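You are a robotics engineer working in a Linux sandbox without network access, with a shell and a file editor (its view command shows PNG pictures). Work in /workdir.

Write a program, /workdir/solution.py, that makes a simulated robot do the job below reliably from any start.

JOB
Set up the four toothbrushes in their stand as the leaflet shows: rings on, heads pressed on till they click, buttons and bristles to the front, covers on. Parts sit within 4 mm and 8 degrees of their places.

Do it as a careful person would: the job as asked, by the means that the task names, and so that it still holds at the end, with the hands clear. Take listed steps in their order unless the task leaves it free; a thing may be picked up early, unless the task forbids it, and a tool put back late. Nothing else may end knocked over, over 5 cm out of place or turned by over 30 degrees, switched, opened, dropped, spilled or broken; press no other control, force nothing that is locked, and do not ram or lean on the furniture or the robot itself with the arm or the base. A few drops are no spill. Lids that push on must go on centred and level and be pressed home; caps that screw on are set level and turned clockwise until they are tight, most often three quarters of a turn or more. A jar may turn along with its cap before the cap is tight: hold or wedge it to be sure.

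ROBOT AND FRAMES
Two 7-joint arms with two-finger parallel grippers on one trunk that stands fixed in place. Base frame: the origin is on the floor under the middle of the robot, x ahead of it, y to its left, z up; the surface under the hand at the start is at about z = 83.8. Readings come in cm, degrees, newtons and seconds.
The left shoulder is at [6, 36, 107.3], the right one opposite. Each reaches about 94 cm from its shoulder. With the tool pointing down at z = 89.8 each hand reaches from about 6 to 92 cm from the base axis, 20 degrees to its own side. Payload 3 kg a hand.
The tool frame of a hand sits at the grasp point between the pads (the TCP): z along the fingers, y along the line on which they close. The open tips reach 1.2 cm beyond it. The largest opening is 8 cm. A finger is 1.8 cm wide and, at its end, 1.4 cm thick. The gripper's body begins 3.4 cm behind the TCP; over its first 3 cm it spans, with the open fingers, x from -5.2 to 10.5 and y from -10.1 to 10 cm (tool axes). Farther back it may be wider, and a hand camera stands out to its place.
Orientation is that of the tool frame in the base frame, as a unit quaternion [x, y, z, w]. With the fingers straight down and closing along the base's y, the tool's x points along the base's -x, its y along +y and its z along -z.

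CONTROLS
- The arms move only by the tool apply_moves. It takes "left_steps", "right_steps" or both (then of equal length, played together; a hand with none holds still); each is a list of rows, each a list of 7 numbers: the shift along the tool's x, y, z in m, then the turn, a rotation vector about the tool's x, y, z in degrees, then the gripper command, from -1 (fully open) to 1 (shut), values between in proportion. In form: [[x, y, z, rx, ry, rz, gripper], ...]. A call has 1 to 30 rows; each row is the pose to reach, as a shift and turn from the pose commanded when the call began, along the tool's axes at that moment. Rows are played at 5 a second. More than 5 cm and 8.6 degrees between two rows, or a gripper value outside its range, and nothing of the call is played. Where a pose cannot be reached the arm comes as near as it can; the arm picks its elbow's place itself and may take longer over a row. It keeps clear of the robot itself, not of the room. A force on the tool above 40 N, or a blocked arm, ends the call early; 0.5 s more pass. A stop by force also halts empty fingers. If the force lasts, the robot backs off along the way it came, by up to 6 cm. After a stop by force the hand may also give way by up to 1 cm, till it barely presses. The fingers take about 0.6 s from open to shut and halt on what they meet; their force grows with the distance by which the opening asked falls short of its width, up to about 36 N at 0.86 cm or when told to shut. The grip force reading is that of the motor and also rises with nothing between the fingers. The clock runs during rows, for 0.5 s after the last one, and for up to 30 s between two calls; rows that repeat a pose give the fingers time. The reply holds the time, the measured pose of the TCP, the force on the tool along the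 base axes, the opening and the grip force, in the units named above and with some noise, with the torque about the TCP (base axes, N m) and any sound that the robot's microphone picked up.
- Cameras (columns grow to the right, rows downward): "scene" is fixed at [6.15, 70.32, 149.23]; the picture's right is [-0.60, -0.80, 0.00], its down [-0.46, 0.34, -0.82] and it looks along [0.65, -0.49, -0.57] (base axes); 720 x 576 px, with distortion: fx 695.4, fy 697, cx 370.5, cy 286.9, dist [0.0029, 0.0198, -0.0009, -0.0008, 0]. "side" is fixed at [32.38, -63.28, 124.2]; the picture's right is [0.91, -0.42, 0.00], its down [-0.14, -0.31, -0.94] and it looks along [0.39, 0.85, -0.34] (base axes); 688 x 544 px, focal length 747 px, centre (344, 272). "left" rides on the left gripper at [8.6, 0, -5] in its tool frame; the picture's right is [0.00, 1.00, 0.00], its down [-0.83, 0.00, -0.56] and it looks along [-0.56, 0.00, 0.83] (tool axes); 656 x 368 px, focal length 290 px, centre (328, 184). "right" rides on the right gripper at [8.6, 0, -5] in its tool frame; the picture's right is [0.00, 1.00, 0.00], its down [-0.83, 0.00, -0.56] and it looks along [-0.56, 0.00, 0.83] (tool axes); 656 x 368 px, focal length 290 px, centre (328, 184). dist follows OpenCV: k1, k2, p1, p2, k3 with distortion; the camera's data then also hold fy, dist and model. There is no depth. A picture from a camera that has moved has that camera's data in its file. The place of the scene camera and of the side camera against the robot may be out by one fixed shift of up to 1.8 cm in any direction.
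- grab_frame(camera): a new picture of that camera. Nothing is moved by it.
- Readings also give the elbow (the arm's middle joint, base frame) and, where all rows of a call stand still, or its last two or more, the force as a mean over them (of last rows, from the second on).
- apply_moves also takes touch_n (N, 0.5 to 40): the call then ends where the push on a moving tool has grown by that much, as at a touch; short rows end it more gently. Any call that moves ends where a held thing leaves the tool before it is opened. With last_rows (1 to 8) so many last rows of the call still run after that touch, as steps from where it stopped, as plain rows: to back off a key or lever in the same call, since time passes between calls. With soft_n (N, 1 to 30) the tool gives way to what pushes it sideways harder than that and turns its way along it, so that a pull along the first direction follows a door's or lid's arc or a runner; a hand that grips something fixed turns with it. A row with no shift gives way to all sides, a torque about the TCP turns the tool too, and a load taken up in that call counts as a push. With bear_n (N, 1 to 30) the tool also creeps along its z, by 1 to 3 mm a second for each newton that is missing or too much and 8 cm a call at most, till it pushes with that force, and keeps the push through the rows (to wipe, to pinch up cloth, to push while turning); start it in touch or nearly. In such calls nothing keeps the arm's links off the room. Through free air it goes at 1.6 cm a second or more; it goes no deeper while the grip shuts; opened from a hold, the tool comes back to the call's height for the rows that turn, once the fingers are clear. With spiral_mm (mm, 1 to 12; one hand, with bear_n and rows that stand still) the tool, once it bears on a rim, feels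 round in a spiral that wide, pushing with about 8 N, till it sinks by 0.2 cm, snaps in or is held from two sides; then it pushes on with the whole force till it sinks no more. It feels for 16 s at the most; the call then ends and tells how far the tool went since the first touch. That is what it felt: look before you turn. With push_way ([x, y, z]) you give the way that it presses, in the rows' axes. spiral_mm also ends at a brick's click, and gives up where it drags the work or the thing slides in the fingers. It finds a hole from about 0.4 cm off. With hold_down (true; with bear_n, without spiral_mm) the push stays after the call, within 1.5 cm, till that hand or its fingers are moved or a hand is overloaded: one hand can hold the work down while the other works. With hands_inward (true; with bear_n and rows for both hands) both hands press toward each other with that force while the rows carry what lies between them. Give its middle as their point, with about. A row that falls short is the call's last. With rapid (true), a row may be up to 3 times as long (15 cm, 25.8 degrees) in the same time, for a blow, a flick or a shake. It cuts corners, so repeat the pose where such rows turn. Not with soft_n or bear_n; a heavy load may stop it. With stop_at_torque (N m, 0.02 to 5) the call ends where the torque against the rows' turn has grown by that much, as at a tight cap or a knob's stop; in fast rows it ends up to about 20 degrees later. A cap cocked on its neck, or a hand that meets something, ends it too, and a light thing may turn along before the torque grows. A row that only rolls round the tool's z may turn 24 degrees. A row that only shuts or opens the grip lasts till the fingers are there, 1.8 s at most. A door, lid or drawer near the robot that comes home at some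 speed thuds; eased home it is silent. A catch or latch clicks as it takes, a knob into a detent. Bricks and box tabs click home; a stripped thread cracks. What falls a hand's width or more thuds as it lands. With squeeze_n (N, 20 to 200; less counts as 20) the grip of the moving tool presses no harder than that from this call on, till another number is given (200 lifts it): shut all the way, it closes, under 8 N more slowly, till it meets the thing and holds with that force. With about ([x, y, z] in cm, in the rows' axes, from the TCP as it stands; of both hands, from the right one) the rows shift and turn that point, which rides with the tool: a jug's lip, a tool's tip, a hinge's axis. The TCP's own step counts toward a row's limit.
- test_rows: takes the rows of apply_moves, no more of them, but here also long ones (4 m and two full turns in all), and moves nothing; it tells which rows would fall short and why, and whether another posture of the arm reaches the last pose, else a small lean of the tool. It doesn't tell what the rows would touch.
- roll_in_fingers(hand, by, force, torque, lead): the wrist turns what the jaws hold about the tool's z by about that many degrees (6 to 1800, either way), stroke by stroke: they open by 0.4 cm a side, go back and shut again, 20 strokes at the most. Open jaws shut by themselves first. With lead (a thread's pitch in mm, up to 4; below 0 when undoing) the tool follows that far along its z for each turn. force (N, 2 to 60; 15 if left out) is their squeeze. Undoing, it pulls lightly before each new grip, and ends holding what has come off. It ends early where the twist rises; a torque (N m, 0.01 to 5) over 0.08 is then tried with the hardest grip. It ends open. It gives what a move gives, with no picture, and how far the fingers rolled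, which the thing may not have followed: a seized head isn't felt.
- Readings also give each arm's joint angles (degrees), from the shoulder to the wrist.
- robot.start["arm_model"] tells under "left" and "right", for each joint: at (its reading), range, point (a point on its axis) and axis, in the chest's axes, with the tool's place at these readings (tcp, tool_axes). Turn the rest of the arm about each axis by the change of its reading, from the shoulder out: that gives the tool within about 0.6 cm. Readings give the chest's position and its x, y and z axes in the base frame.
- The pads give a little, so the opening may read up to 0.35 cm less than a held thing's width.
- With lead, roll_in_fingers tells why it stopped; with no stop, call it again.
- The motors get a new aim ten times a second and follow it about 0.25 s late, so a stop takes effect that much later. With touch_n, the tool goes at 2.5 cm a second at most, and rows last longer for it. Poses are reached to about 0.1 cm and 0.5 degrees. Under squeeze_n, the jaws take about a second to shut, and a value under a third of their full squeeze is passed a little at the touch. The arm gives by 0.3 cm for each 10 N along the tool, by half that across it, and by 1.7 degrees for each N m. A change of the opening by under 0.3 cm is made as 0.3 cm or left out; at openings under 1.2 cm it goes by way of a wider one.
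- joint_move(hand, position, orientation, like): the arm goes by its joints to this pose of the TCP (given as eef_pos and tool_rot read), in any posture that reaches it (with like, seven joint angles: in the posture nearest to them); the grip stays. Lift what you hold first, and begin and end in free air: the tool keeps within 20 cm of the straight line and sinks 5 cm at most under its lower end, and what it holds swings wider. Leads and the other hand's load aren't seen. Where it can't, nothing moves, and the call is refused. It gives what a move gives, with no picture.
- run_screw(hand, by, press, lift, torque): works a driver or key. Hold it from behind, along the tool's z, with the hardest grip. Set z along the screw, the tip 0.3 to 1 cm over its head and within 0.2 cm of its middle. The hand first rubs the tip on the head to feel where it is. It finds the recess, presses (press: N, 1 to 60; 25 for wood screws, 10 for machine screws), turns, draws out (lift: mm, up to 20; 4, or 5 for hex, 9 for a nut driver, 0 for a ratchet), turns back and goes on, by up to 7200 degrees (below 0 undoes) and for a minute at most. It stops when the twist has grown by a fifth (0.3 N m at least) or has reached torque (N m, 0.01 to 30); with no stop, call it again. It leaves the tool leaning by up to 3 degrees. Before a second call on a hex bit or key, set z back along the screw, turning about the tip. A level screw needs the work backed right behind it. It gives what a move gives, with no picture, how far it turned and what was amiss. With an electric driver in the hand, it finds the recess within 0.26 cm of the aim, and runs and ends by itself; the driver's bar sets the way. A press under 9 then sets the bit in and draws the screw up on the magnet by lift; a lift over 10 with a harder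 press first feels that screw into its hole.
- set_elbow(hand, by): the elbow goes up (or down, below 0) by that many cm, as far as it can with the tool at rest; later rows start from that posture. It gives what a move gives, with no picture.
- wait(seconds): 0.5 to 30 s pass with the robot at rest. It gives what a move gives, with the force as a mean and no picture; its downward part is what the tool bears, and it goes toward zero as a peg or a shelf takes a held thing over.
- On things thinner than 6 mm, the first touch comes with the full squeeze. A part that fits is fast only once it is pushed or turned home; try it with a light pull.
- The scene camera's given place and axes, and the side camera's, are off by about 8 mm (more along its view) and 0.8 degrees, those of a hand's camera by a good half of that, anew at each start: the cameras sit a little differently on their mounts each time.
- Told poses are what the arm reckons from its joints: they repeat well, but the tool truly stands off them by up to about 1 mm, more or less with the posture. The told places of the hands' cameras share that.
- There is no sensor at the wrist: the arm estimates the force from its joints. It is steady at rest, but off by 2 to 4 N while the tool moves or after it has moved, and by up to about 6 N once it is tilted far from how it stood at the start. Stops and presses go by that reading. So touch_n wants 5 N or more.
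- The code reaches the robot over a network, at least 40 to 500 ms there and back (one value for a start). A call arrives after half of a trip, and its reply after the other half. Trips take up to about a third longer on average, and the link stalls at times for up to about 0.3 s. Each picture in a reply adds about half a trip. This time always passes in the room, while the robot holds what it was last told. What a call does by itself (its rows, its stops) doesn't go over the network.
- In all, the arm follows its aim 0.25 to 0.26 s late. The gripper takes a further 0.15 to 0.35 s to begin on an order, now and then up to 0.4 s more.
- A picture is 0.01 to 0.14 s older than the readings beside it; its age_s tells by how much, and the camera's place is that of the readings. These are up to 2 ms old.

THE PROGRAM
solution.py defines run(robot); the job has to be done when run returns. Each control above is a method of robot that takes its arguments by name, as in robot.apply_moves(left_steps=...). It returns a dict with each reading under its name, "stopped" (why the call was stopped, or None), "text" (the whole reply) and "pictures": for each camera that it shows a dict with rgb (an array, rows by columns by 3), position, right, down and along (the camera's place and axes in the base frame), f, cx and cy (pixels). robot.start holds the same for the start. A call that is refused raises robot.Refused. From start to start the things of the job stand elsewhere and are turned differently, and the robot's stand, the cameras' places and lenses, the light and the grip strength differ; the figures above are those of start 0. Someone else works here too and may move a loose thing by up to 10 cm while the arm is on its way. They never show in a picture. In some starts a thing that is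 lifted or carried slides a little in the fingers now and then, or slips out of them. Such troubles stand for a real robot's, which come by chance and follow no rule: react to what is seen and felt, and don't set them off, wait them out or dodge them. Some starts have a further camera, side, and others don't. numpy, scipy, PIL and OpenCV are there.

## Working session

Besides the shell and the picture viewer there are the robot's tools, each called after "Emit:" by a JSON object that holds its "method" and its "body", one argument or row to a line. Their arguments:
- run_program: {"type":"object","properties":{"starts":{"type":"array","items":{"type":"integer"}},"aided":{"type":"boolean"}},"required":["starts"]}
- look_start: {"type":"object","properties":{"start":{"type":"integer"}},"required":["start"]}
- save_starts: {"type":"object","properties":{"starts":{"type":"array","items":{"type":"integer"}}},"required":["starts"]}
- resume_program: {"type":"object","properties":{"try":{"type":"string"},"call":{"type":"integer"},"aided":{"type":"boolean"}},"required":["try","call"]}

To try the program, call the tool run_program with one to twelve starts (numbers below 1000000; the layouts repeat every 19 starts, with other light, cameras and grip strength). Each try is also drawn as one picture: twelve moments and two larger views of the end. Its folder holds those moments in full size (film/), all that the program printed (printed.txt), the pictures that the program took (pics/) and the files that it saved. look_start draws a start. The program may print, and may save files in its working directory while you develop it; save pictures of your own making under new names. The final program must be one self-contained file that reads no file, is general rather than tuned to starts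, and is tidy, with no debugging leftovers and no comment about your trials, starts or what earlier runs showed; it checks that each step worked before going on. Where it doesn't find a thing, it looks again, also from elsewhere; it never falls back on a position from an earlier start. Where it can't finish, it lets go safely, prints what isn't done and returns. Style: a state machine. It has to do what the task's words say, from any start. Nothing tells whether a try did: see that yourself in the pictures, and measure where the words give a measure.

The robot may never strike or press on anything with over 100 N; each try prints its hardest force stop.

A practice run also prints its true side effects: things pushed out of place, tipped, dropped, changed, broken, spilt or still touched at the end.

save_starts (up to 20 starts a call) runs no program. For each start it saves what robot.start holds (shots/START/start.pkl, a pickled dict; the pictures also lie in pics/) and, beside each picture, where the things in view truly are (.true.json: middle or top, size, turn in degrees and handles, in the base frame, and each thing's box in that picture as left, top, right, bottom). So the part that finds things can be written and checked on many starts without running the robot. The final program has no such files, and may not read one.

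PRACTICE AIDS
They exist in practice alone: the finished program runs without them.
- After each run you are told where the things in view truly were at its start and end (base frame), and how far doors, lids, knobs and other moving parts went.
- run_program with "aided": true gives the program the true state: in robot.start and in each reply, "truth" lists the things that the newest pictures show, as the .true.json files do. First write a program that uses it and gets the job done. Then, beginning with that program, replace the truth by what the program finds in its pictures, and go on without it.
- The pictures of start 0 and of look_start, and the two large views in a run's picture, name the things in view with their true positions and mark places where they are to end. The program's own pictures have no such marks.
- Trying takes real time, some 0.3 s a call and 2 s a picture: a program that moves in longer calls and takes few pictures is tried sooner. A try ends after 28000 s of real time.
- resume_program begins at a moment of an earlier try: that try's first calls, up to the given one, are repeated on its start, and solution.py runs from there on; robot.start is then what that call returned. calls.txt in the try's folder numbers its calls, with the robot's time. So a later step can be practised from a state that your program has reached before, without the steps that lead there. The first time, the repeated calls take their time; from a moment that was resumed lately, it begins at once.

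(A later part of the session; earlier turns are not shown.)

```bash
cd /workdir && cat src/25_finding.py src/30_arm.py
```

```text
# --------------------------------------------------------------------------- finding things

def agreement(shape, frames, views):
    """0 to 1 for each of the poses: how well the views show the shape's colours there."""
    turns, places = frames[:, :3, :3].swapaxes(1, 2), frames[:, None, :3, 3]
    scores, weights = [], []
    for colour, (points, normals) in shape.samples.items():
        points, normals = points @ turns + places, normals @ turns
        matched, looked = np.full(len(frames), 1.0), np.full(len(frames), 3.0)
        for view in views:
            image = 1 - view.colour_map(shape.pieces[0].colour) if colour == "opening" else view.colour_map(colour)
            values, seen = view.look_up(image, points)
            sight = view.eye - points
            facing = seen * np.clip(3 * (normals * sight).sum(-1) / norm(sight), 0, 1)
            matched += (facing * values).sum(1)
            looked += facing.sum(1)
        scores.append(matched / looked)
        weights.append(1.0 if colour in HUES or colour == "black" else 0.3)
    return np.average(scores, axis=0, weights=weights)


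def search(shape, guess, views, doubt):
    """The pose within the doubt round `guess` whose colours agree best, and that agreement."""
    chance = np.random.default_rng(0)
    states = np.zeros((1, 6))
    for share in (1.0, 0.5, 0.25, 0.12):
        states = np.vstack([states, chance.choice(states, 110) + share * doubt.sizes * chance.normal(size=(110, 6))])
        moves = np.tile(np.eye(4), (len(states), 1, 1))
        moves[:, :3, :3], moves[:, :3, 3] = turn(states[:, 3:]), states[:, :3]
        frames = doubt.about @ moves @ inverse(doubt.about) @ guess
        scores = agreement(shape, frames, views)
        best = np.argsort(0.002 * norm(states / doubt.sizes) ** 2 - scores)[:8]
        states = states[best]
    return frames[best[0]], scores[best[0]]


def views_of(point, views, most=4):
    """The nearest views that have the point in sight."""
    showing = [view for view in views if view.within(view.project(point)[0], 12) and view.project(point)[1] > 4]
    return sorted(showing, key=lambda view: norm(view.eye - point))[:most]


def resting(shape, shift, yaw, lift=0.03, lean=0.3):
    """Gives the doubt about a pose of a thing that stands or lies on something."""
    return lambda frame: Doubt(pose(apply(frame, shape.core)), (shift, shift, lift), (lean, lean, yaw))


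def locate(shape, guesses, views, others, doubt_at):
    """The best fit of a shape near one of the guesses; its `score` also weighs the colours.

    `doubt_at` gives the doubt about a guess.
    """
    views = views_of(apply(guesses[0], shape.core), views)
    guesses = [guesses[index] for index in np.argsort(-agreement(shape, np.array(guesses), views))[:12]]
    rough = sorted((search(shape, guess, views, doubt_at(guess)) for guess in guesses), key=lambda found: -found[1])
    best = Fit(guesses[0], np.zeros(0), np.zeros(0, str))
    for frame, agreed in rough[:8]:
        if agreed > max(0.4, rough[0][1] - 0.07):
            doubt = doubt_at(frame)
            narrowed = Doubt(doubt.about, np.minimum(doubt.sizes[:3], 0.3), np.minimum(doubt.sizes[3:], 10))
            found = fit(shape, frame, views, narrowed, others)
            found.score = found.borne_out.sum() / max(found.count, 30) * agreement(shape, found.frame[None], views)[0]
            best = max(best, found, key=lambda found: found.score)
    return best


GRID_STEP = 0.25


def level_mean(views, images, z):
    """The mean over the views of what their images show at each cell of the level grid."""
    tops = [view.top_view(image, level_grid(GRID_STEP), z) for view, image in zip(views, images)]
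    return sum(top * seen for top, seen in tops) / (sum(seen.astype(np.float32) for _, seen in tops) + 0.3)


def peaks(votes, count, least, spacing):
    """Places of the level grid with the most votes."""
    grid, votes, found = level_grid(GRID_STEP), votes.copy(), []
    while len(found) < count and votes.max() > least:
        found.append(grid[np.unravel_index(votes.argmax(), votes.shape)])
        votes[norm(grid - found[-1]) < spacing] = 0
    return found


def blurred(image, width):
    return cv2.GaussianBlur(image, (0, 0), width / GRID_STEP)


def colour_votes(views, colour, heights, width):
    images = [view.colour_map(colour) for view in views]
    votes = np.prod([blurred(level_mean(views, images, z), width) for z in heights], axis=0) ** (1 / len(heights))
    return votes - blurred(votes, 3.0)


def distances(mask):
    """For each cell of the level grid, how far it is inside the mask."""
    return cv2.distanceTransform(mask.astype(np.uint8), cv2.DIST_L2, 5) * GRID_STEP


def cell_of(points):
    grid = level_grid(GRID_STEP)
    cells = np.round((np.asarray(points)[..., :2] - grid[0, 0]) / GRID_STEP).astype(int)
    return tuple(np.moveaxis(np.clip(cells, 0, np.array(grid.shape[:2]) - 1), -1, 0))


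class Ground:
    """The counter: its height, the x of its front edge, where it is bare and where trays lie on it."""

    def __init__(self):
        self.points = np.zeros((0, 3))
        self.height = STATED_COUNTER_HEIGHT
        self.edge = WORK_AREA[0][0]
        self.off_tray = self.bare = np.zeros(level_grid(GRID_STEP).shape[:2])

    def add_points(self, points):
        self.points = np.vstack([self.points, points])
        self.height = float(np.median(self.points[:, 2]))
        self.edge = np.percentile(self.points[:, 0], 1.5) - 0.5

    def map_out(self, views):
        def shown(colour, z):
            share = blurred(level_mean(views, [view.colour_map(colour) for view in views], z), 0.4)
            return (share > 0.45) & (level_grid(GRID_STEP)[..., 0] > self.edge)

        trays = np.zeros(self.bare.shape, np.uint8)
        patches = shown("tray", self.height + TRAY_HEIGHT).astype(np.uint8)
        for contour in cv2.findContours(patches, cv2.RETR_EXTERNAL, cv2.CHAIN_APPROX_SIMPLE)[0]:
            if cv2.contourArea(contour) * GRID_STEP ** 2 > 40:
                cv2.fillConvexPoly(trays, cv2.convexHull(contour), 1)
        self.off_tray = distances(trays == 0)
        self.bare = distances(shown("counter", self.height) & (trays == 0))

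    def level(self, points, margin=0.0):
        """The height of the ground at points; that of a tray if one lies within the margin."""
        return self.height + TRAY_HEIGHT * (self.off_tray[cell_of(points)] <= margin)

    def under(self, points, margin):
        """How far the ground lies under the lowest of the points."""
        return (points[:, 2] - self.level(points, margin)).min()


def read_labels(frame, views):
    """For the stand at this pose: how much each label shows each handle's and each ring's colour."""
    patch = box((3.5,), (-1.6, -1.3, 1.3, 1.6), (1.2, 1.8, 2.4))
    dot = box((3.5,), (-0.3, 0, 0.3), (1.5, 1.8, 2.1))
    shown = np.zeros((2, 4, 4))
    for view in views:
        if apply(inverse(frame), view.eye)[0] > 7:
            for row, (points, colours) in enumerate(((patch, HANDLE_COLOURS), (dot, RING_COLOURS))):
                for (slot, y), (index, colour) in itertools.product(enumerate(HOLE_PLACES), enumerate(colours)):
                    values, seen = view.look_up(view.colour_map(colour), apply(frame, points + [0, y, 0]))
                    shown[row, slot, index] = max(shown[row, slot, index], (values * seen).mean())
    return shown


def label_match(shown):
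    return np.mean([table[linear_sum_assignment(-table)] for table in shown])


def find_stand(views, counter, guesses, others):
    """The stand's pose, by its row of holes or else from the guesses; None if it doesn't show."""
    light = level_mean(views, [np.minimum(view.rgb.mean(2), 0.8) for view in views], counter + STAND_HEIGHT)
    around = [np.roll(blurred(light, 0.2), np.round(heading(angle)[:2] * 2.1 / GRID_STEP).astype(int), (0, 1))
              for angle in range(0, 360, 30)]
    holes = np.clip(np.sort(around, axis=0)[2] - blurred(light, 0.6), 0, 0.2)
    yaws = np.arange(0, 180, 2)
    rows = np.array([sum(np.roll(holes, np.round(heading(yaw + 90)[:2] * y / GRID_STEP).astype(int), (0, 1))
                         for y in HOLE_PLACES) for yaw in yaws])
    for place in peaks(rows.max(0), 3, 0.1, 3.0):
        guesses = [*guesses, upright([*place, counter], yaws[rows.argmax(0)[cell_of(place)]])]
    shape, best, best_score = shape_of("stand", "white"), None, 0.0
    for guess in guesses:
        near = views_of(guess[:3, 3], views)
        found = fit(shape, guess, near, resting(shape, 0.5, 4)(guess), others(guess), reach=0.6)
        for frame in (found.frame, found.frame @ upright((0, 0, 0), 180)):
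            labels = label_match(read_labels(frame, views))
            if found.support > 0.45 and labels > 0.3 and found.support + labels > best_score:
                best, best_score = frame, found.support + labels
    return best


def find_backdrop(points, counter, behind):
    """The leaflet's plane, as a normal towards the robot and an offset; it lies beyond x = `behind`."""
    points = points[(points[:, 2] > counter + 1.5) & (points[:, 0] > behind)]
    chance, best = np.random.default_rng(0), []
    for _ in range(600 if len(points) > 20 else 0):
        a, b, c = points[chance.choice(len(points), 3, replace=False)]
        normal = np.cross(b - a, c - a)
        normal = -np.sign(normal[0]) * normal / max(norm(normal), 1e-6)
        near = points[np.abs((points - a) @ normal) < 0.5]
        if normal[0] < -0.6 and 0 < normal[2] < 0.75 and len(near) > len(best):
            best = near
    if len(best) < 20:
        normal = np.array([-0.9, 0.0, 0.436])
        return normal, -normal @ [behind + 5, 0, counter]
    normal = np.linalg.svd(best - best.mean(0), full_matrices=False)[2][2]
    normal *= -np.sign(normal[0])
    return normal, -normal @ best.mean(0)


# kind: heights at which its colour shows when it stands, its width, yaws to try, least score
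LOOKS = {
    "handle": ((3.5, 6, 8.5, 11), 0.7, range(0, 360, 45), 0.25),
    "ring": ((0.2,), 0.9, (0,), 0.3),
    "cover": ((1.0,), 0.7, (0, 30, 60), 0.25),
    "head": ((6.2,), 0.4, range(0, 360, 45), 0.25),
}


def turned_round(shape, frame, yaws):
    """The pose turned by each of the angles about the upright line through the shape's core."""
    about = pose(apply(frame, shape.core))
    return [spun(about, yaw) @ inverse(about) @ frame for yaw in yaws]


def standing_fits(kind, colour, count, views, ground, others):
    heights, width, yaws, least = LOOKS[kind]
    shape, fits = shape_of(kind, colour), []
    votes = colour_votes(views, colour, ground.height + TRAY_HEIGHT + np.array(heights), width)
    for place in peaks(votes, count + 5, 0.06, 2.0):
        guess = pose([*place, ground.level(place)] - shape.core * [1, 1, 0])
        fits.append(locate(shape, turned_round(shape, guess, yaws), views, others, resting(shape, 0.4, 15)))
        if len(distinct(fits, count, 1.6 * least, shape, others)) == count:
            break
    return fits


def laid(shape, place, direction, roll, ground):
    """The pose of a part that lies with its core over a place and its top towards a direction."""
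    frames = []
    for tilt in range(78, 103):
        frame = upright([*place, 0], direction) @ pose(rotation=turn((0, tilt, 0)) @ turn(UP * roll)) @ pose(-shape.core)
        frames.append(raised(frame, -ground.under(apply(frame, shape.corners), 0)))
    return min(frames, key=lambda frame: apply(frame, (0, 0, shape.middle[2]))[2])


def lying_handle_guesses(shape, views, ground):
    """A handle that has fallen over shows as a stripe of its colour."""
    grid = level_grid(GRID_STEP)
    for level in (ground.height + 1.7, ground.height + 3.2):
        votes = np.maximum(colour_votes(views, shape.pieces[0].colour, [level], 0.6), 0)
        for middle in peaks(blurred(votes, 2.0), 3, 0.03, 8.0):
            for _ in range(3):
                near = norm(grid - middle) < 7
                middle = np.average(grid[near], axis=0, weights=votes[near] ** 2 + 1e-9)
            along = np.linalg.eigh(np.cov(grid[near].T, aweights=votes[near] ** 2 + 1e-9))[1][:, 1]
            frames = [laid(shape, middle, bearing(way), roll, ground) for way in (along, -along)
                      for roll in range(0, 360, 90)]
            yield [raised(frame, max(0.0, level - 0.8 - apply(frame, shape.core)[2])) for frame in frames]


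def lying_head_guesses(shape, views, ground, others):
    votes = colour_votes(views, "bristle", [ground.height + 1.4], 0.4)
    for place in peaks(votes, 10, 0.06, 2.0):
        point = np.array([[*place, ground.height + 1.4]])
        if all(body.distance(apply(inverse(frame), point)) > 0.3 for body, frame in others):
            yield [laid(shape, place, direction, roll, ground) for direction in range(0, 360, 15)
                   for roll in range(0, 360, 90)]


def find_standing(kind, colour, count, views, ground, others):
    """Poses of up to `count` parts of one kind that stand on the counter or a tray."""
    fits = standing_fits(kind, colour, count, views, ground, others)
    return distinct(fits, count, LOOKS[kind][3], shape_of(kind, colour), others)


def find_lying(kind, colour, count, views, ground, others):
    """Poses of up to `count` handles or heads that have fallen over."""
    shape = shape_of(kind, colour)
    places = (lying_handle_guesses(shape, views, ground) if kind == "handle"
              else lying_head_guesses(shape, views, ground, others))
    fits = [locate(shape, guesses, views, others, resting(shape, 0.5, 6, lift=0.3, lean=5)) for guesses in places]
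    return distinct(fits, count, LOOKS[kind][3], shape, others)


def distinct(fits, count, least, shape, others):
    """Poses of the best fits that lie neither in each other nor in other things."""
    frames = []
    for found in sorted(fits, key=lambda found: -found.score):
        middle = apply(found.frame, shape.middle)[None]
        bodies = [*others, *((shape, frame) for frame in frames)]
        if found.score > least and all(body.distance(apply(inverse(frame), middle)) > 0.3 for body, frame in bodies):
            frames.append(found.frame)
    return frames[:count]


# --------------------------------------------------------------------------- arms

class Setback(Exception):
    """A step didn't go as planned."""


UPPER_ARM, ELBOW_OFFSET, FOREARM, WRIST_OFFSET, HAND_LENGTH = 32.66, 8.25, 39.28, 8.8, 21.04
LONGEST_STRETCH = 71.5
MIDDLE_ROLL, ROLL_PLAY = -45.0, 152.0


class Posture:
    """How an arm stands, elbow up, with its tool at a pose.

    With a `lean` below 0 the upper arm leans back, and the shoulder may swing round to its stop.
    """

    def __init__(self, shoulder, tool):
        along = tool[:3, 2]
        self.flange = tool[:3, 3] - HAND_LENGTH * along
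        forearm = self.flange - shoulder
        for _ in range(3):
            outward = forearm - (forearm @ along) * along
            outward /= norm(outward)
            self.wrist = self.flange - WRIST_OFFSET * outward
            self.stretch = norm(self.wrist - shoulder)
            line = (self.wrist - shoulder) / self.stretch
            above = UP - line[2] * line
            run = min(UPPER_ARM, (UPPER_ARM ** 2 - FOREARM ** 2 + self.stretch ** 2) / (2 * self.stretch))
            self.elbow = shoulder + run * line + math.sqrt(UPPER_ARM ** 2 - run ** 2) * above / norm(above)
            forearm = (self.wrist - self.elbow) / norm(self.wrist - self.elbow)
        self.across = np.cross(outward, along)
        self.lean = (self.elbow - shoulder) @ heading(bearing(line)) - ELBOW_OFFSET
        roll = np.sign(shoulder[1]) * math.degrees(math.atan2(-outward @ tool[:3, 1], -outward @ tool[:3, 0]))
        self.roll = wrap(roll - MIDDLE_ROLL) + MIDDLE_ROLL
        self.possible = (30 < self.stretch < LONGEST_STRETCH and abs(self.roll - MIDDLE_ROLL) < ROLL_PLAY
                         and -0.85 < forearm @ along < 0.9)

    def distance(self, points):
        """Least distance of the points from the forearm and the wrist."""
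        least = np.inf
        for start, end in ((self.elbow, self.wrist + 7 * self.across), (self.elbow, self.wrist - 7 * self.across),
                           (self.wrist, self.flange)):
            share = np.clip((points - start) @ (end - start) / norm(end - start) ** 2, 0, 1)
            least = min(least, norm(points - start - share[:, None] * (end - start)).min(initial=np.inf) - 6.0)
        return least


def between(first, second, share):
    swing = turn_vector(second @ inverse(first))
    return pose(first[:3, 3] + share * (second[:3, 3] - first[:3, 3]), turn(share * swing) @ first[:3, :3])


def paced(path, step):
    """Poses a row apart along a path, `step` apart at the most, easing off at both its ends."""
    ends = np.cumsum([0, *(max(distance / step, angle / 7.5, 0.05) for distance, angle in map(apart, path, path[1:]))])
    shares = np.linspace(0, 1, math.ceil(1.5 * ends[-1]) + 1)[1:]
    marks = np.interp((3 - 2 * shares) * shares ** 2 * ends[-1], ends, range(len(path)))
    legs = np.minimum(marks.astype(int), len(path) - 2)
    return [between(path[leg], path[leg + 1], mark - leg) for leg, mark in zip(legs, marks)]


class Arm:
    """One arm, with its latest readings and its camera."""

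    def __init__(self, robot, side, readings):
        self.robot = robot
        self.side = side
        self.readings = readings
        self.sign = 1 if side == "left" else -1
        self.shoulder = np.array(readings["chest position"]) + [6.0, 36.0 * self.sign, 0.0]
        self.camera = Camera()
        self.calibrated = False
        self.first_joints = list(readings[side + "_joint angles"])
        self.grip = 1 - self.gap / 4
        self.load = None
        self.in_hand = None

    @property
    def tool(self):
        rotation = Rotation.from_quat(self.readings[self.side + "_tool_rot"])
        return pose(self.readings[self.side + "_eef_pos"], rotation.as_matrix())

    @property
    def gap(self):
        return min(8.0, max(0.0, self.readings[self.side + "_finger_gap"]))

    @property
    def span(self):
        """The opening that the fingers have or are about to take."""
        return self.gap if self.load else 4 * (1 - self.grip)

    def rows(self, poses):
        steps = [inverse(self.tool) @ each for each in poses]
        return {self.side + "_steps": [[*map(float, step[:3, 3] / 100), *map(float, turn_vector(step)), self.grip]
                                       for step in steps]}

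    def play(self, poses, **options):
        """Plays one row for each pose. Returns why the call stopped early, if it did."""
        reply = self.robot.apply_moves(**self.rows(poses), **options)
        self.readings.update(reply, heard=reply.get("heard", ""))
        if self.load and self.gap < 0.2:
            lost, self.load = self.load, None
            raise Setback(f"the {lost} slipped out of the fingers")
        if self.load and "left the tool" in (reply["stopped"] or ""):
            raise Setback(f"the {self.load} slid in the fingers")
        return reply["stopped"]

    def follow(self, path):
        """Goes through the poses of a path: slowly with a load, else briskly from corner to corner."""
        if self.load:
            poses = paced([self.tool, *path], 1.1 if self.load.kind == "handle" else 1.8)
        else:
            poses = [each for leg in zip([self.tool, *path], path) for each in paced(leg, 3.5)]
        poses.append(poses[-1])
        for first in range(0, len(poses), 29):
            part = poses[first:first + 29]
            stopped = self.play([between(self.tool, part[0], 0.5), *part] if first else part)
            if stopped or apart(self.tool, part[-1])[0] > 2:
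                raise Setback(f"the {self.side} arm didn't get through: {stopped}")
        if any(np.greater(apart(self.tool, path[-1]), (0.12, 0.8))):
            self.play([path[-1]] * 2)

    def twisted(self):
        """Whether the elbow has wandered far from its usual place."""
        return norm(Posture(self.shoulder, self.tool).elbow - self.readings[self.side + "_elbow"]) > 12

    def untwist(self, goal):
        """Goes through free air to a pose, into the posture that the arm had at first."""
        self.readings.update(self.robot.joint_move(
            hand=self.side, position=goal[:3, 3].tolist(),
            orientation=Rotation.from_matrix(goal[:3, :3]).as_quat().tolist(), like=self.first_joints))

    def feel_towards(self, goal, force, step=0.35):
        """Goes slowly to a pose. Returns whether it met something on the way."""
        count = int(np.clip(apart(self.tool, goal)[0] / step, 2, 28))
        poses = [between(self.tool, goal, min(1, i / count)) for i in range(1, count + 2)]
        return bool(self.play(poses, touch_n=force))

    def bear_down(self, force, rows, **options):
        down = [float(share) for share in -self.tool[2, :3]]
        self.play([self.tool] * rows, bear_n=force, push_way=down, **options)

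    def aim_opening(self, gap):
        """Sets the opening that the fingers take during the next move."""
        self.grip = 1 - gap / 4

    def open_to(self, gap):
        self.aim_opening(gap)
        self.load = None
        self.play([self.tool] * 3)

    def shut(self):
        self.grip = 1.0
        self.play([self.tool] * 3)

    def held_body(self):
        return (self.load.shape, self.tool @ self.in_hand) if self.load else None

    def look(self):
        picture = self.robot.grab_frame(camera=self.side)["pictures"][self.side]
        return View(picture, self.camera, self.tool, self.gap, self.held_body())
```

```bash
cd /workdir && cat src/40_room.py
```

```text
# --------------------------------------------------------------------------- the room

KINDS = ("handle", "ring", "head", "cover")
SLOTS = range(len(HOLE_PLACES))
ROW_DISTANCE = 9.0
# kind in a tray's back row: radius and height of what it stands on, and of the peg in front of it
POSTS = {"handle": ((1.8, 2.0), (0.75, 1.2)), "head": ((0.25, 2.2), (0.95, 0.5))}


class Thing:
    """The stand or a part. `slot` is the number of the hole at which a part has been fitted."""

    def __init__(self, kind, colour, frame, slot=None):
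        self.kind = kind
        self.colour = colour
        self.shape = shape_of(kind, colour)
        self.frame = frame
        self.slot = slot

    def __str__(self):
        return f"{self.colour} {self.kind}" if self.kind in ("handle", "ring") else self.kind

    @property
    def body(self):
        return self.shape, self.frame

    @property
    def place(self):
        return apply(self.frame, self.shape.core)


class Room:
    """What is known of the counter and the things on it. A part in a hand isn't among `parts`."""

    def __init__(self):
        self.ground = Ground()
        self.backdrop = None
        self.stand = None
        self.parts = []
        self.posts = []
        self.colours = {"handle": HANDLE_COLOURS, "ring": RING_COLOURS,
                        "head": ("bristle",) * 4, "cover": ("blue",) * 4}

    def things(self):
        return [self.stand, *self.parts] if self.stand else list(self.parts)

    def bodies(self, *without):
        return [thing.body for thing in self.things() if thing not in without]

    def neighbours(self, thing):
        """The bodies that may hide a part of a thing."""
        return [other.body for other in self.things()
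                if other is not thing and norm((other.place - thing.place)[:2]) < 16]

    def fitted(self, kind, slot):
        return next((part for part in self.parts if part.kind == kind and part.slot == slot), None)

    def loose(self, kind):
        return [part for part in self.parts if part.kind == kind and part.slot is None]

    def base(self, kind, slot):
        """The thing on which a part sits when it is fitted."""
        return self.stand if kind == "handle" else self.fitted("head" if kind == "cover" else "handle", slot)

    def seat(self, kind, slot):
        base = self.base(kind, slot).frame
        if kind == "handle":
            return base @ pose((0, HOLE_PLACES[slot], HOLE_FLOOR))
        if kind == "ring":
            return base @ pose((0, 0, SHOULDER))
        if kind == "head":
            return base @ upright((0, 0, COLLAR), wrap(yaw_of(self.stand.frame) - yaw_of(base)) / 2)
        return base @ pose(COVER_SEAT)

    def open_steps(self):
        """(kind, slot) of all that is still to be fitted, in the leaflet's order."""
        return [(kind, slot) for kind in KINDS for slot in SLOTS if not self.fitted(kind, slot)]

    def shift_thing(self, thing, seen):
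        """Takes a thing, with what is fitted to it, over the place where it was seen."""
        frame = levelled(seen, thing.shape.corners[:, 2].max())
        frame[2, 3] = thing.frame[2, 3]
        change, thing.frame = frame @ inverse(thing.frame), frame
        for part in self.parts:
            if part.slot is not None and self.base(part.kind, part.slot) is thing:
                self.shift_thing(part, change @ part.frame)

    def askew(self, part):
        return wrap(yaw_of(part.frame) - yaw_of(self.stand.frame))

    def askew_brush(self, slot):
        """How far a brush is turned from the front, taking its button and its bristles together."""
        return np.mean([self.askew(part) for kind in ("handle", "head") if (part := self.fitted(kind, slot))])

    def take_off(self, parts):
        """Forgets fitted parts, and what was fitted to them."""
        self.parts = [part for part in self.parts if part not in parts]
        orphans = [part for part in self.parts if part.slot is not None and not self.base(part.kind, part.slot)]
        if orphans:
            self.take_off(orphans)

    def note_posts(self):
        """The trays' sockets and pegs hardly show; they lie in rows with the parts."""
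        for kind, (under, ahead) in POSTS.items():
            feet = [part.frame[:3, 3] for part in self.loose(kind)
                    if part.frame[2, 3] > self.ground.height + 0.4 and not fallen(part.frame)]
            if len(feet) >= 3:
                row = np.median([bearing(b - a) % 180 for a, b in itertools.combinations(feet, 2)])
                self.posts = [post for post in self.posts if post[0] not in (post_shape(*under), post_shape(*ahead))]
                self.posts += [(post_shape(*under), pose(foot)) for foot in feet]
                self.posts += [(post_shape(*ahead), pose(foot + ROW_DISTANCE * heading(row + 90))) for foot in feet]


class Obstacles:
    """All that a hand has to keep clear of, less the things `without` and the posts under them."""

    def __init__(self, room, *without):
        self.room = room
        posts = [(shape, frame) for shape, frame in room.posts
                 if all(norm((frame - thing.frame)[:3, 3]) > 0.8 for thing in without)]
        clouds = [apply(frame, shape.cloud) for shape, frame in room.bodies(*without) + posts]
        self.points = np.vstack(clouds + [np.zeros((0, 3))])
        self.top = self.points[:, 2].max(initial=room.ground.height)

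    def from_walls(self, points):
        """Distances of the points from the leaflet and what stands beside and behind it."""
        if self.room.backdrop is None:
            return np.full(len(points), np.inf)
        (normal, offset), counter = self.room.backdrop, self.room.ground.height
        heights = np.where(points[:, 2] < counter + 12, np.minimum(points[:, 2], counter + 6), points[:, 2])
        return points[:, :2] @ normal[:2] + heights * normal[2] + offset

    def from_arm(self, arm, tool, gap):
        """Least distance from an arm with its tool at a pose; below 0 if it can't get there."""
        posture, hand, ground = Posture(arm.shoulder, tool), gripper_shape(round(gap, 1)), self.room.ground
        if not posture.possible:
            return -1.0
        near, corners = self.points[norm(self.points - apply(tool, (0, 0, -5))) < 15], apply(tool, hand.corners)
        return min(hand.distance(apply(inverse(tool), near)), posture.distance(self.points[::12]) - 1,
                   self.from_walls(corners).min() - 1, ground.under(corners, 0.4) + 0.35,
                   ground.under(apply(tool, HAND_CORNERS), 2.5) - 0.4)

    def from_load(self, shape, frame):
        near = self.points[norm(self.points - apply(frame, shape.middle)) < 10]
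        corners = apply(frame, shape.corners)
        return min(shape.distance(apply(inverse(frame), near)), self.from_walls(corners).min(),
                   self.room.ground.under(corners, 1.0) + 0.2)

    def in_passing(self, arm, tool):
        """The room that an arm would have with its tool at this pose. Its load may pass closer to things."""
        least = self.from_arm(arm, tool, arm.span)
        return min(least, self.from_load(arm.load.shape, tool @ arm.in_hand) + 0.6) if arm.load else least


# --------------------------------------------------------------------------- routes

CLEARANCE = 1.3


def stations(first, second):
    """Poses from one to the other, near enough together to check the way by them."""
    distance, angle = apart(first, second)
    return [between(first, second, share) for share in np.linspace(0, 1, int(distance / 1.2 + angle / 6) + 2)]


def cheapest_way(costs, first, last):
    """The numbers of the cells along the cheapest way over a map of costs."""
    number = np.arange(costs.size).reshape(costs.shape)
    links = ((number[:-1], number[1:], 1.0), (number[:, :-1], number[:, 1:], 1.0),
             (number[:-1, :-1], number[1:, 1:], 1.41), (number[:-1, 1:], number[1:, :-1], 1.41))
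    heres, theres, lengths = np.hstack([[a.ravel(), b.ravel(), np.full(a.size, length)] for a, b, length in links])
    heres, theres = heres.astype(int), theres.astype(int)
    graph = coo_matrix((lengths * (costs.flat[heres] + costs.flat[theres]), (heres, theres)), (costs.size,) * 2)
    onward = csgraph.dijkstra(graph, directed=False, indices=last, return_predecessors=True)[1]
    way = [first]
    while way[-1] != last:
        way.append(onward[way[-1]])
    return way


class Route:
    """Finds poses by which a hand gets to `goal`."""

    def __init__(self, room, arm, goal):
        self.room = room
        self.arm = arm
        self.start, self.goal = arm.tool, goal
        self.obstacles = Obstacles(room)
        self.ends = [(end[:3, 3], 0.7 * min(CLEARANCE, self.obstacles.in_passing(arm, end)) - 0.1)
                     for end in (self.start, goal)]

    def find(self):
        """The poses, or None if there is no way."""
        if apart(self.start, self.goal)[0] < 3 and self.passable([self.goal]):
            return [self.goal]
        ways = itertools.chain([self.low_way()] if self.arm.load else [], self.high_ways())
        return next((path for path in ways if self.passable(path)), None)

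    def shortfall(self, tool):
        """How much room is lacking at a pose. Less is asked near ends that have less."""
        asked = min(CLEARANCE, *(slack + 0.2 * norm(tool[:3, 3] - end) for end, slack in self.ends))
        return asked - self.obstacles.in_passing(self.arm, tool)

    def passable(self, path):
        poses = [tool for first, second in zip([self.start, *path], path) for tool in stations(first, second)[1:]]
        return all(self.shortfall(tool) < 0.2 for tool in np.random.default_rng(0).permutation(poses))

    def high_ways(self):
        """Up, across and down. An empty hand crosses over everything."""
        arm, backs = self.arm, (0, 4.5, -4.5, 9, 14)
        lowest = max(self.start[2, 3], self.goal[2, 3], 0 if arm.load else self.obstacles.top + 3.5)
        ways = itertools.product((0, 0.8, 2, 5, 9, 13, 17), backs, backs, (False, True))
        for rise, *backs, unwind in sorted(ways, key=lambda way: way[0] + 0.4 * norm(way[1:3]) + 8 * way[3]):
            path = [pose([end[0, 3] - back, end[1, 3], lowest + rise], end[:3, :3])
                    for end, back in zip((self.start, self.goal), backs)]
            if unwind:
                middle = (path[0][:3, 3] + path[1][:3, 3]) / 2
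                path.insert(1, tool_pose(middle, bearing(middle - arm.shoulder) - arm.sign * MIDDLE_ROLL))
            yield [*path, self.goal]

    def lane(self):
        """Points, seen from above, along a way over free ground and away from the counter's edge."""
        grid, ground, points = level_grid(1.0), self.room.ground, self.obstacles.points
        cells, size = grid.reshape(-1, 2), self.arm.load.shape.corners.max(0)
        ends = np.array([self.start[:2, 3], self.goal[:2, 3]])
        reach = norm(cells - self.arm.shoulder[:2]) - norm(ends - self.arm.shoulder[:2]).max()
        walls = self.obstacles.from_walls(np.column_stack([cells, np.full(len(cells), ground.height)]))
        costs = (1 + 3 * ramp(cells[:, 0] - ground.edge, size[2] + 5, 0) + 20 * ramp(walls, 8, 4) + 20 * ramp(reach, 0, 3)
                 + 5 * ramp(KDTree(points[:, :2]).query(cells)[0], size[1] + 2.2, size[1] + 0.6)
                 + 8 * ramp(KDTree(points[points[:, 2] > ground.height + 5, :2]).query(cells)[0], 4.5, 2.0))
        way = cells[cheapest_way(costs.reshape(grid.shape[:2]), *norm(cells - ends[:, None]).argmin(1))]
        way = np.vstack([ends[0], way[1:-1], ends[1]])
        for _ in range(3):
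            way[1:-1] = (way[:-2] + 2 * way[1:-1] + way[2:]) / 4
        return way

    def low_way(self):
        """Along the lane and as low as there is room, so that a load that slips has not far to fall."""
        lane = self.lane()
        run = np.cumsum([0, *norm(np.diff(lane, axis=0))])
        length = max(run[-1], apart(self.start, self.goal)[1] / 5, 2.0)
        shares, poses = np.linspace(0, 1, math.ceil(length) + 1), []
        for share in shares:
            tool = between(self.start, self.goal, share)
            if 0 < share < 1:
                tool[:2, 3] = [np.interp(share * run[-1], run, column) for column in lane.T]
                tool[2, 3] -= self.room.ground.under(apply(tool @ self.arm.in_hand, self.arm.load.shape.corners), 1.0)
                while (lacking := self.shortfall(tool)) > 0.02 and tool[2, 3] < self.obstacles.top + 18:
                    tool[2, 3] += max(lacking, 0.1)
            poses.append(tool)
        lows = np.array([tool[2, 3] for tool in poses])
        heights = (lows - 2.0 * np.maximum(np.abs(shares[:, None] - shares) * length - 1.05, 0)).max(1)
        return [*(raised(tool, height - tool[2, 3]) for tool, height in zip(poses, heights)), self.goal]


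# --------------------------------------------------------------------------- choosing a grasp

@dataclasses.dataclass(frozen=True)
class Grip:
    """How a kind of part is held and fitted."""

    heights: tuple  # of the tool over the part's foot, at a pitch of 0, 15, and 30 or more
    width: float  # the opening on the part
    opening: float  # the opening before it is taken
    release: float  # the opening after it is let go
    lift: float  # how far it has to rise to come free of its tray
    entry: float  # how far above its seat it comes free
    hover: float  # how far above the grasp the hand looks at it
    sides: tuple = (180,)  # bearings of the hand in its frame; 180 has the camera before its front
    spins: tuple = (0,)  # turns that leave it the same
    aside: float = 0.0  # how far before its seat it is looked at
    waist: float = 0.0  # where on its axis it is taken when it has fallen over
    swing: float = 90.0  # how far it then has to be tipped up

    def grasp(self, side, pitch):
        """The tool's pose in the part's frame."""
        return tool_pose((0, 0, np.interp(abs(pitch), (0, 15, 30), self.heights)), side, pitch)


GRIPS = {
    "handle": Grip((11.75, 11.94, 12.04), width=2.45, opening=4.4, release=3.4, lift=2.7, hover=6.0,
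                   entry=STAND_HEIGHT - HOLE_FLOOR, sides=range(0, 360, 15), aside=1.2, waist=10.4),
    "ring": Grip((1.3, 1.49, 1.59), width=2.43, opening=3.8, release=3.4, lift=1.9, hover=4.5,
                 entry=SHAFT_TIP - SHOULDER, spins=range(0, 360, 15)),
    "head": Grip((4.5, 4.5, 4.45), width=0.72, opening=3.4, release=3.0, lift=2.9, hover=5.8, entry=SHAFT_TIP - COLLAR,
                 sides=(180, 170, 190, 158, 202, 145, 215, 0, 15, -15, 32, -32), waist=4.3),
    "cover": Grip((2.2, 2.39, 2.49), width=2.23, opening=3.8, release=3.1, lift=1.5, hover=4.5, entry=2.25,
                  spins=(0, 90, 180, 270), waist=COVER_HEIGHT / 2, swing=74),
}
PITCHES = (0, 10, 20, 25, 30, 35, -10, -20)
FALLEN_PITCHES = (26, 22, 18, 12, 5, -30, -36, -42, -47)
RELAY_COST = 8.0


def footing(part):
    """The upright frame in which a part's grasp is given. A fallen part's has x towards its foot."""
    if not fallen(part.frame):
        return part.frame
    towards = part.frame[:3, 0] if part.frame[2, 2] < -0.75 else -part.frame[:3, 2]
    return upright(apply(part.frame, (0, 0, GRIPS[part.kind].waist)), bearing(towards))


@dataclasses.dataclass
class Move:
    """Taking a part with one arm to the pose `target`: its seat at `slot`, or the counter if `relay`."""

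    arm: Arm
    part: Thing
    grasp: np.ndarray
    target: np.ndarray
    way: tuple
    cost: float
    slot: int = 0
    relay: bool = False
    twists: int = 0

    @property
    def grip(self):
        return GRIPS[self.part.kind]

    @property
    def step(self):
        return self.part.kind, self.slot

    def at_part(self, above):
        return raised(footing(self.part) @ self.grasp, above)

    def at_target(self, above):
        """The tool's pose with the held part this far above its target."""
        return raised(self.target, above) @ inverse(self.arm.in_hand)

    def over_target(self):
        return self.at_target(0.8 + self.grip.entry * (not self.relay))

    def before_target(self):
        """Where the held part doesn't hide its seat, and shows against something else."""
        tool = self.over_target()
        return shifted(tool, heading(bearing(tool[:3, 1]) + 90) * self.grip.aside * (not self.relay))


def strain(arm, tool, hover):
    """What it costs an arm to have its tool at a pose and above it; infinite if it can't."""
    low, high = Posture(arm.shoulder, tool), Posture(arm.shoulder, raised(tool, hover))
    if not (low.possible and high.possible) or max(low.stretch + 0.6, high.stretch + 0.2) > LONGEST_STRETCH:
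        return np.inf
    return (3 * ramp(high.stretch, 64, LONGEST_STRETCH) ** 2 + 5 * ramp(high.lean, 3, -3)
            + abs(low.roll) / 200 + 2 * ramp(abs(low.roll - MIDDLE_ROLL), ROLL_PLAY - 20, ROLL_PLAY))


class Planner:
    """Finds the easiest way to get a part from one pose to another. It shuns ways that have failed."""

    def __init__(self, room, arms, failed):
        self.room = room
        self.arms = arms
        self.failed = failed
        self.known = {}

    def options(self, grip, frame, arm, side, pitch):
        """(cost, spin, tool pose) of the ways in which an arm reaches a part at this pose with this grasp."""
        key = (grip, frame.tobytes(), arm.side, side, pitch)
            tools = [(spin, frame @ grip.grasp(side + spin, pitch)) for spin in grip.spins]
            self.known[key] = self.ranked(arm, grip, tools)

    @staticmethod
    def ranked(arm, grip, tools):
        options = [(strain(arm, tool, grip.hover), spin, tool) for spin, tool in tools]
        return sorted((option for option in options if option[0] < np.inf), key=lambda option: option[0])

    @staticmethod
    def first_clear(options, obstacles, arm, grip, gap):
        """Cost and spin of the cheapest option with room for the hand; little room adds to the cost."""
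        best = (np.inf, None)
        for cost, spin, tool in options:
            if cost < best[0]:
                room = min(obstacles.from_arm(arm, raised(tool, rise), gap) for rise in (0, 1.2, 2.5, grip.hover))
                if room > 0.12:
                    best = min(best, (cost + 1.5 * ramp(room, 0.8, 0.0), spin))
        return best

    def direct(self, part, start, end):
        """The easiest move from the pose `start` to the pose `end` with one grasp, or None."""
        grip, obstacles, ways = GRIPS[part.kind], Obstacles(self.room, part), []
        for arm, side, pitch in itertools.product(self.arms, grip.sides, PITCHES):
            taking = self.options(grip, start, arm, side, pitch)
            putting = self.options(grip, end, arm, side, pitch) if taking else []
            if putting:
                way = (str(part), arm.side, side, pitch)
                cost = abs(pitch) / 20 + (pitch < 0) / 2 + 2 * (pitch > 30) + 3 * ramp(abs(wrap(side - 180)), 0, 60)
                cost += 3 * self.failed.count(way)
                ways.append((cost + taking[0][0] + putting[0][0], cost, arm, way, taking, putting))
        best = None
        for least, cost, arm, way, taking, putting in sorted(ways, key=lambda each: each[0]):
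            if best and least >= best.cost:
                break
            take_cost, take_spin = self.first_clear(taking, obstacles, arm, grip, grip.opening)
            put_cost, put_spin = self.first_clear(putting, obstacles, arm, grip, grip.release)
            cost += take_cost + put_cost
            if cost < (best.cost if best else np.inf):
                side, pitch = way[2:]
                best = Move(arm, part, grip.grasp(side + take_spin, pitch), spun(end, put_spin - take_spin), way, cost)
        return best

    def free_spots(self, part, near, count=16):
        """(cost, point) of places with room round them: near a point, but not near the counter's edge."""
        ground, obstacles, spots = self.room.ground, Obstacles(self.room, part), []
        cells = level_grid(1.0).reshape(-1, 2)
        points = np.column_stack([cells, ground.level(cells)])
        flat = ground.level(cells[:, None] + circle(2.2, count=8)[:, :2]) == points[:, 2:]
        usable = flat.all(1) & ((ground.bare[cell_of(cells)] > 2) | (points[:, 2] > ground.height))
        usable &= (KDTree(obstacles.points[:, :2]).query(cells)[0] > 3.2) & (obstacles.from_walls(points) > 5)
        risks = 4 * ramp(cells[:, 0] - ground.edge, part.shape.corners[:, 2].max() + 3, 2)
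        for index in sorted(np.flatnonzero(usable), key=lambda index: risks[index] + norm(points[index] - near) / 5):
            if len(spots) < count and all(norm(points[index] - spot) > 3.5 for _, spot in spots):
                spots.append((risks[index], points[index]))
        return spots

    def by_relay(self, part, seat):
        """A move that stands the part where a second one can take it to its seat, or None."""
        best, yaws = None, (180,) if part.kind == "ring" else range(90, 271, 30)
        between_arms = (seat[:3, 3] + np.mean([arm.shoulder for arm in self.arms], axis=0) + [60, 0, 0]) / 2
        for risk, point in self.free_spots(part, between_arms * [1, 1, 0] + UP * self.room.ground.height):
            for yaw in yaws:
                spot = upright(point, yaw)
                second = self.direct(part, spot, seat)
                first = second and self.direct(part, part.frame, spot)
                if first and (best is None or first.cost + second.cost + risk < best.cost):
                    best = dataclasses.replace(first, cost=first.cost + second.cost + risk, relay=True)
            if best and best.cost < 7:
                break
        return best

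    def fallen_grasps(self, part):
        """(cost, arm, way, tool pose, pitch) of the grasps of a fallen part; the hand leans towards its top."""
        grip, obstacles, base = GRIPS[part.kind], Obstacles(self.room, part), footing(part)
        place = [*base[:2, 3], max(base[2, 3] + 0.85 * (part.kind == "cover") + 0.3, self.room.ground.level(base[:3, 3]) + 1.62)]
        sides = grip.spins if part.frame[2, 2] < -0.75 else (0,)
        for arm, side, pitch in itertools.product(self.arms, sides, FALLEN_PITCHES):
            tool, way = tool_pose(place, yaw_of(base) + side + 180 * (pitch < 0), pitch), (str(part), arm.side, side, pitch)
            cost, _ = self.first_clear(self.ranked(arm, grip, [(0, tool)]), obstacles, arm, grip, grip.opening)
            if cost < np.inf:
                yield cost + 3 * self.failed.count(way), arm, way, tool, pitch

    def stand_up(self, part):
        """A move that tips a fallen part up onto a free spot, or None. One that is upside down takes two."""
        grip, obstacles, best = GRIPS[part.kind], Obstacles(self.room, part), None
        spots = self.free_spots(part, part.place)
        for cost, arm, way, tool, pitch in sorted(self.fallen_grasps(part), key=lambda grasp: grasp[0]):
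            in_hand = inverse(tool) @ part.frame
            tipped = tool_pose((0, 0, 0), 0, pitch - np.sign(pitch) * grip.swing) @ in_hand
            tipped = levelled(tipped) if grip.swing == 90 else tipped
            tipped[:3, 3] -= [*apply(tipped, part.shape.middle)[:2], apply(tipped, part.shape.corners)[:, 2].min()]
            for risk, point in spots:
                least = cost + risk + norm(point - part.place) / 10
                if best is None or least < best.cost:
                    tools = [(yaw, upright(point, yaw) @ tipped @ inverse(in_hand)) for yaw in range(0, 360, 20)]
                    more, yaw = self.first_clear(self.ranked(arm, grip, tools), obstacles, arm, grip, grip.opening)
                    if least + more < (best.cost if best else np.inf):
                        best = Move(arm, part, inverse(footing(part)) @ tool, upright(point, yaw) @ tipped, way,
                                    least + more, relay=True)
        return best

    def next_move(self, kind, slots):
        """Shares the loose parts out among the slots and gives the hardest of the moves, or None."""
        parts, moves = self.room.loose(kind), {}
        costs = np.full((len(parts), len(slots)), 1000.0)
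        for (row, part), (column, slot) in itertools.product(enumerate(parts), enumerate(slots)):
            if part.colour == self.room.colours[kind][slot]:
                move = None if fallen(part.frame) else self.direct(part, part.frame, self.room.seat(kind, slot))
                costs[row, column] = move.cost if move else 2 * RELAY_COST
                moves[row, column] = move
        pairs = [pair for pair in zip(*linear_sum_assignment(costs)) if pair in moves]
        for row, column in sorted(pairs, key=lambda pair: -costs[pair]):
            part, seat = parts[row], self.room.seat(kind, slots[column])
            move = moves[row, column] or (self.stand_up(part) if fallen(part.frame) else self.by_relay(part, seat))
            if move:
                return dataclasses.replace(move, slot=slots[column])
        return None

    def onward(self, move, to_seat):
        """How a move goes on with the part as it is held now: to its seat or to the counter. Or None."""
        arm, grip, obstacles = move.arm, move.grip, Obstacles(self.room)
        spots = self.free_spots(move.part, (arm.tool @ arm.in_hand)[:3, 3])
        ends = itertools.chain([(self.room.seat(*move.step), grip.spins, False)] * to_seat,
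                               ((pose(point), range(0, 360, 15), True) for _, point in spots))
        for end, spins, relay in ends:
            options = self.ranked(arm, grip, [(spin, spun(end, spin) @ inverse(arm.in_hand)) for spin in spins])
            spin = self.first_clear(options, obstacles, arm, grip, grip.release)[1]
            if spin is not None:
                return dataclasses.replace(move, target=spun(end, spin), relay=relay)
        return None
```

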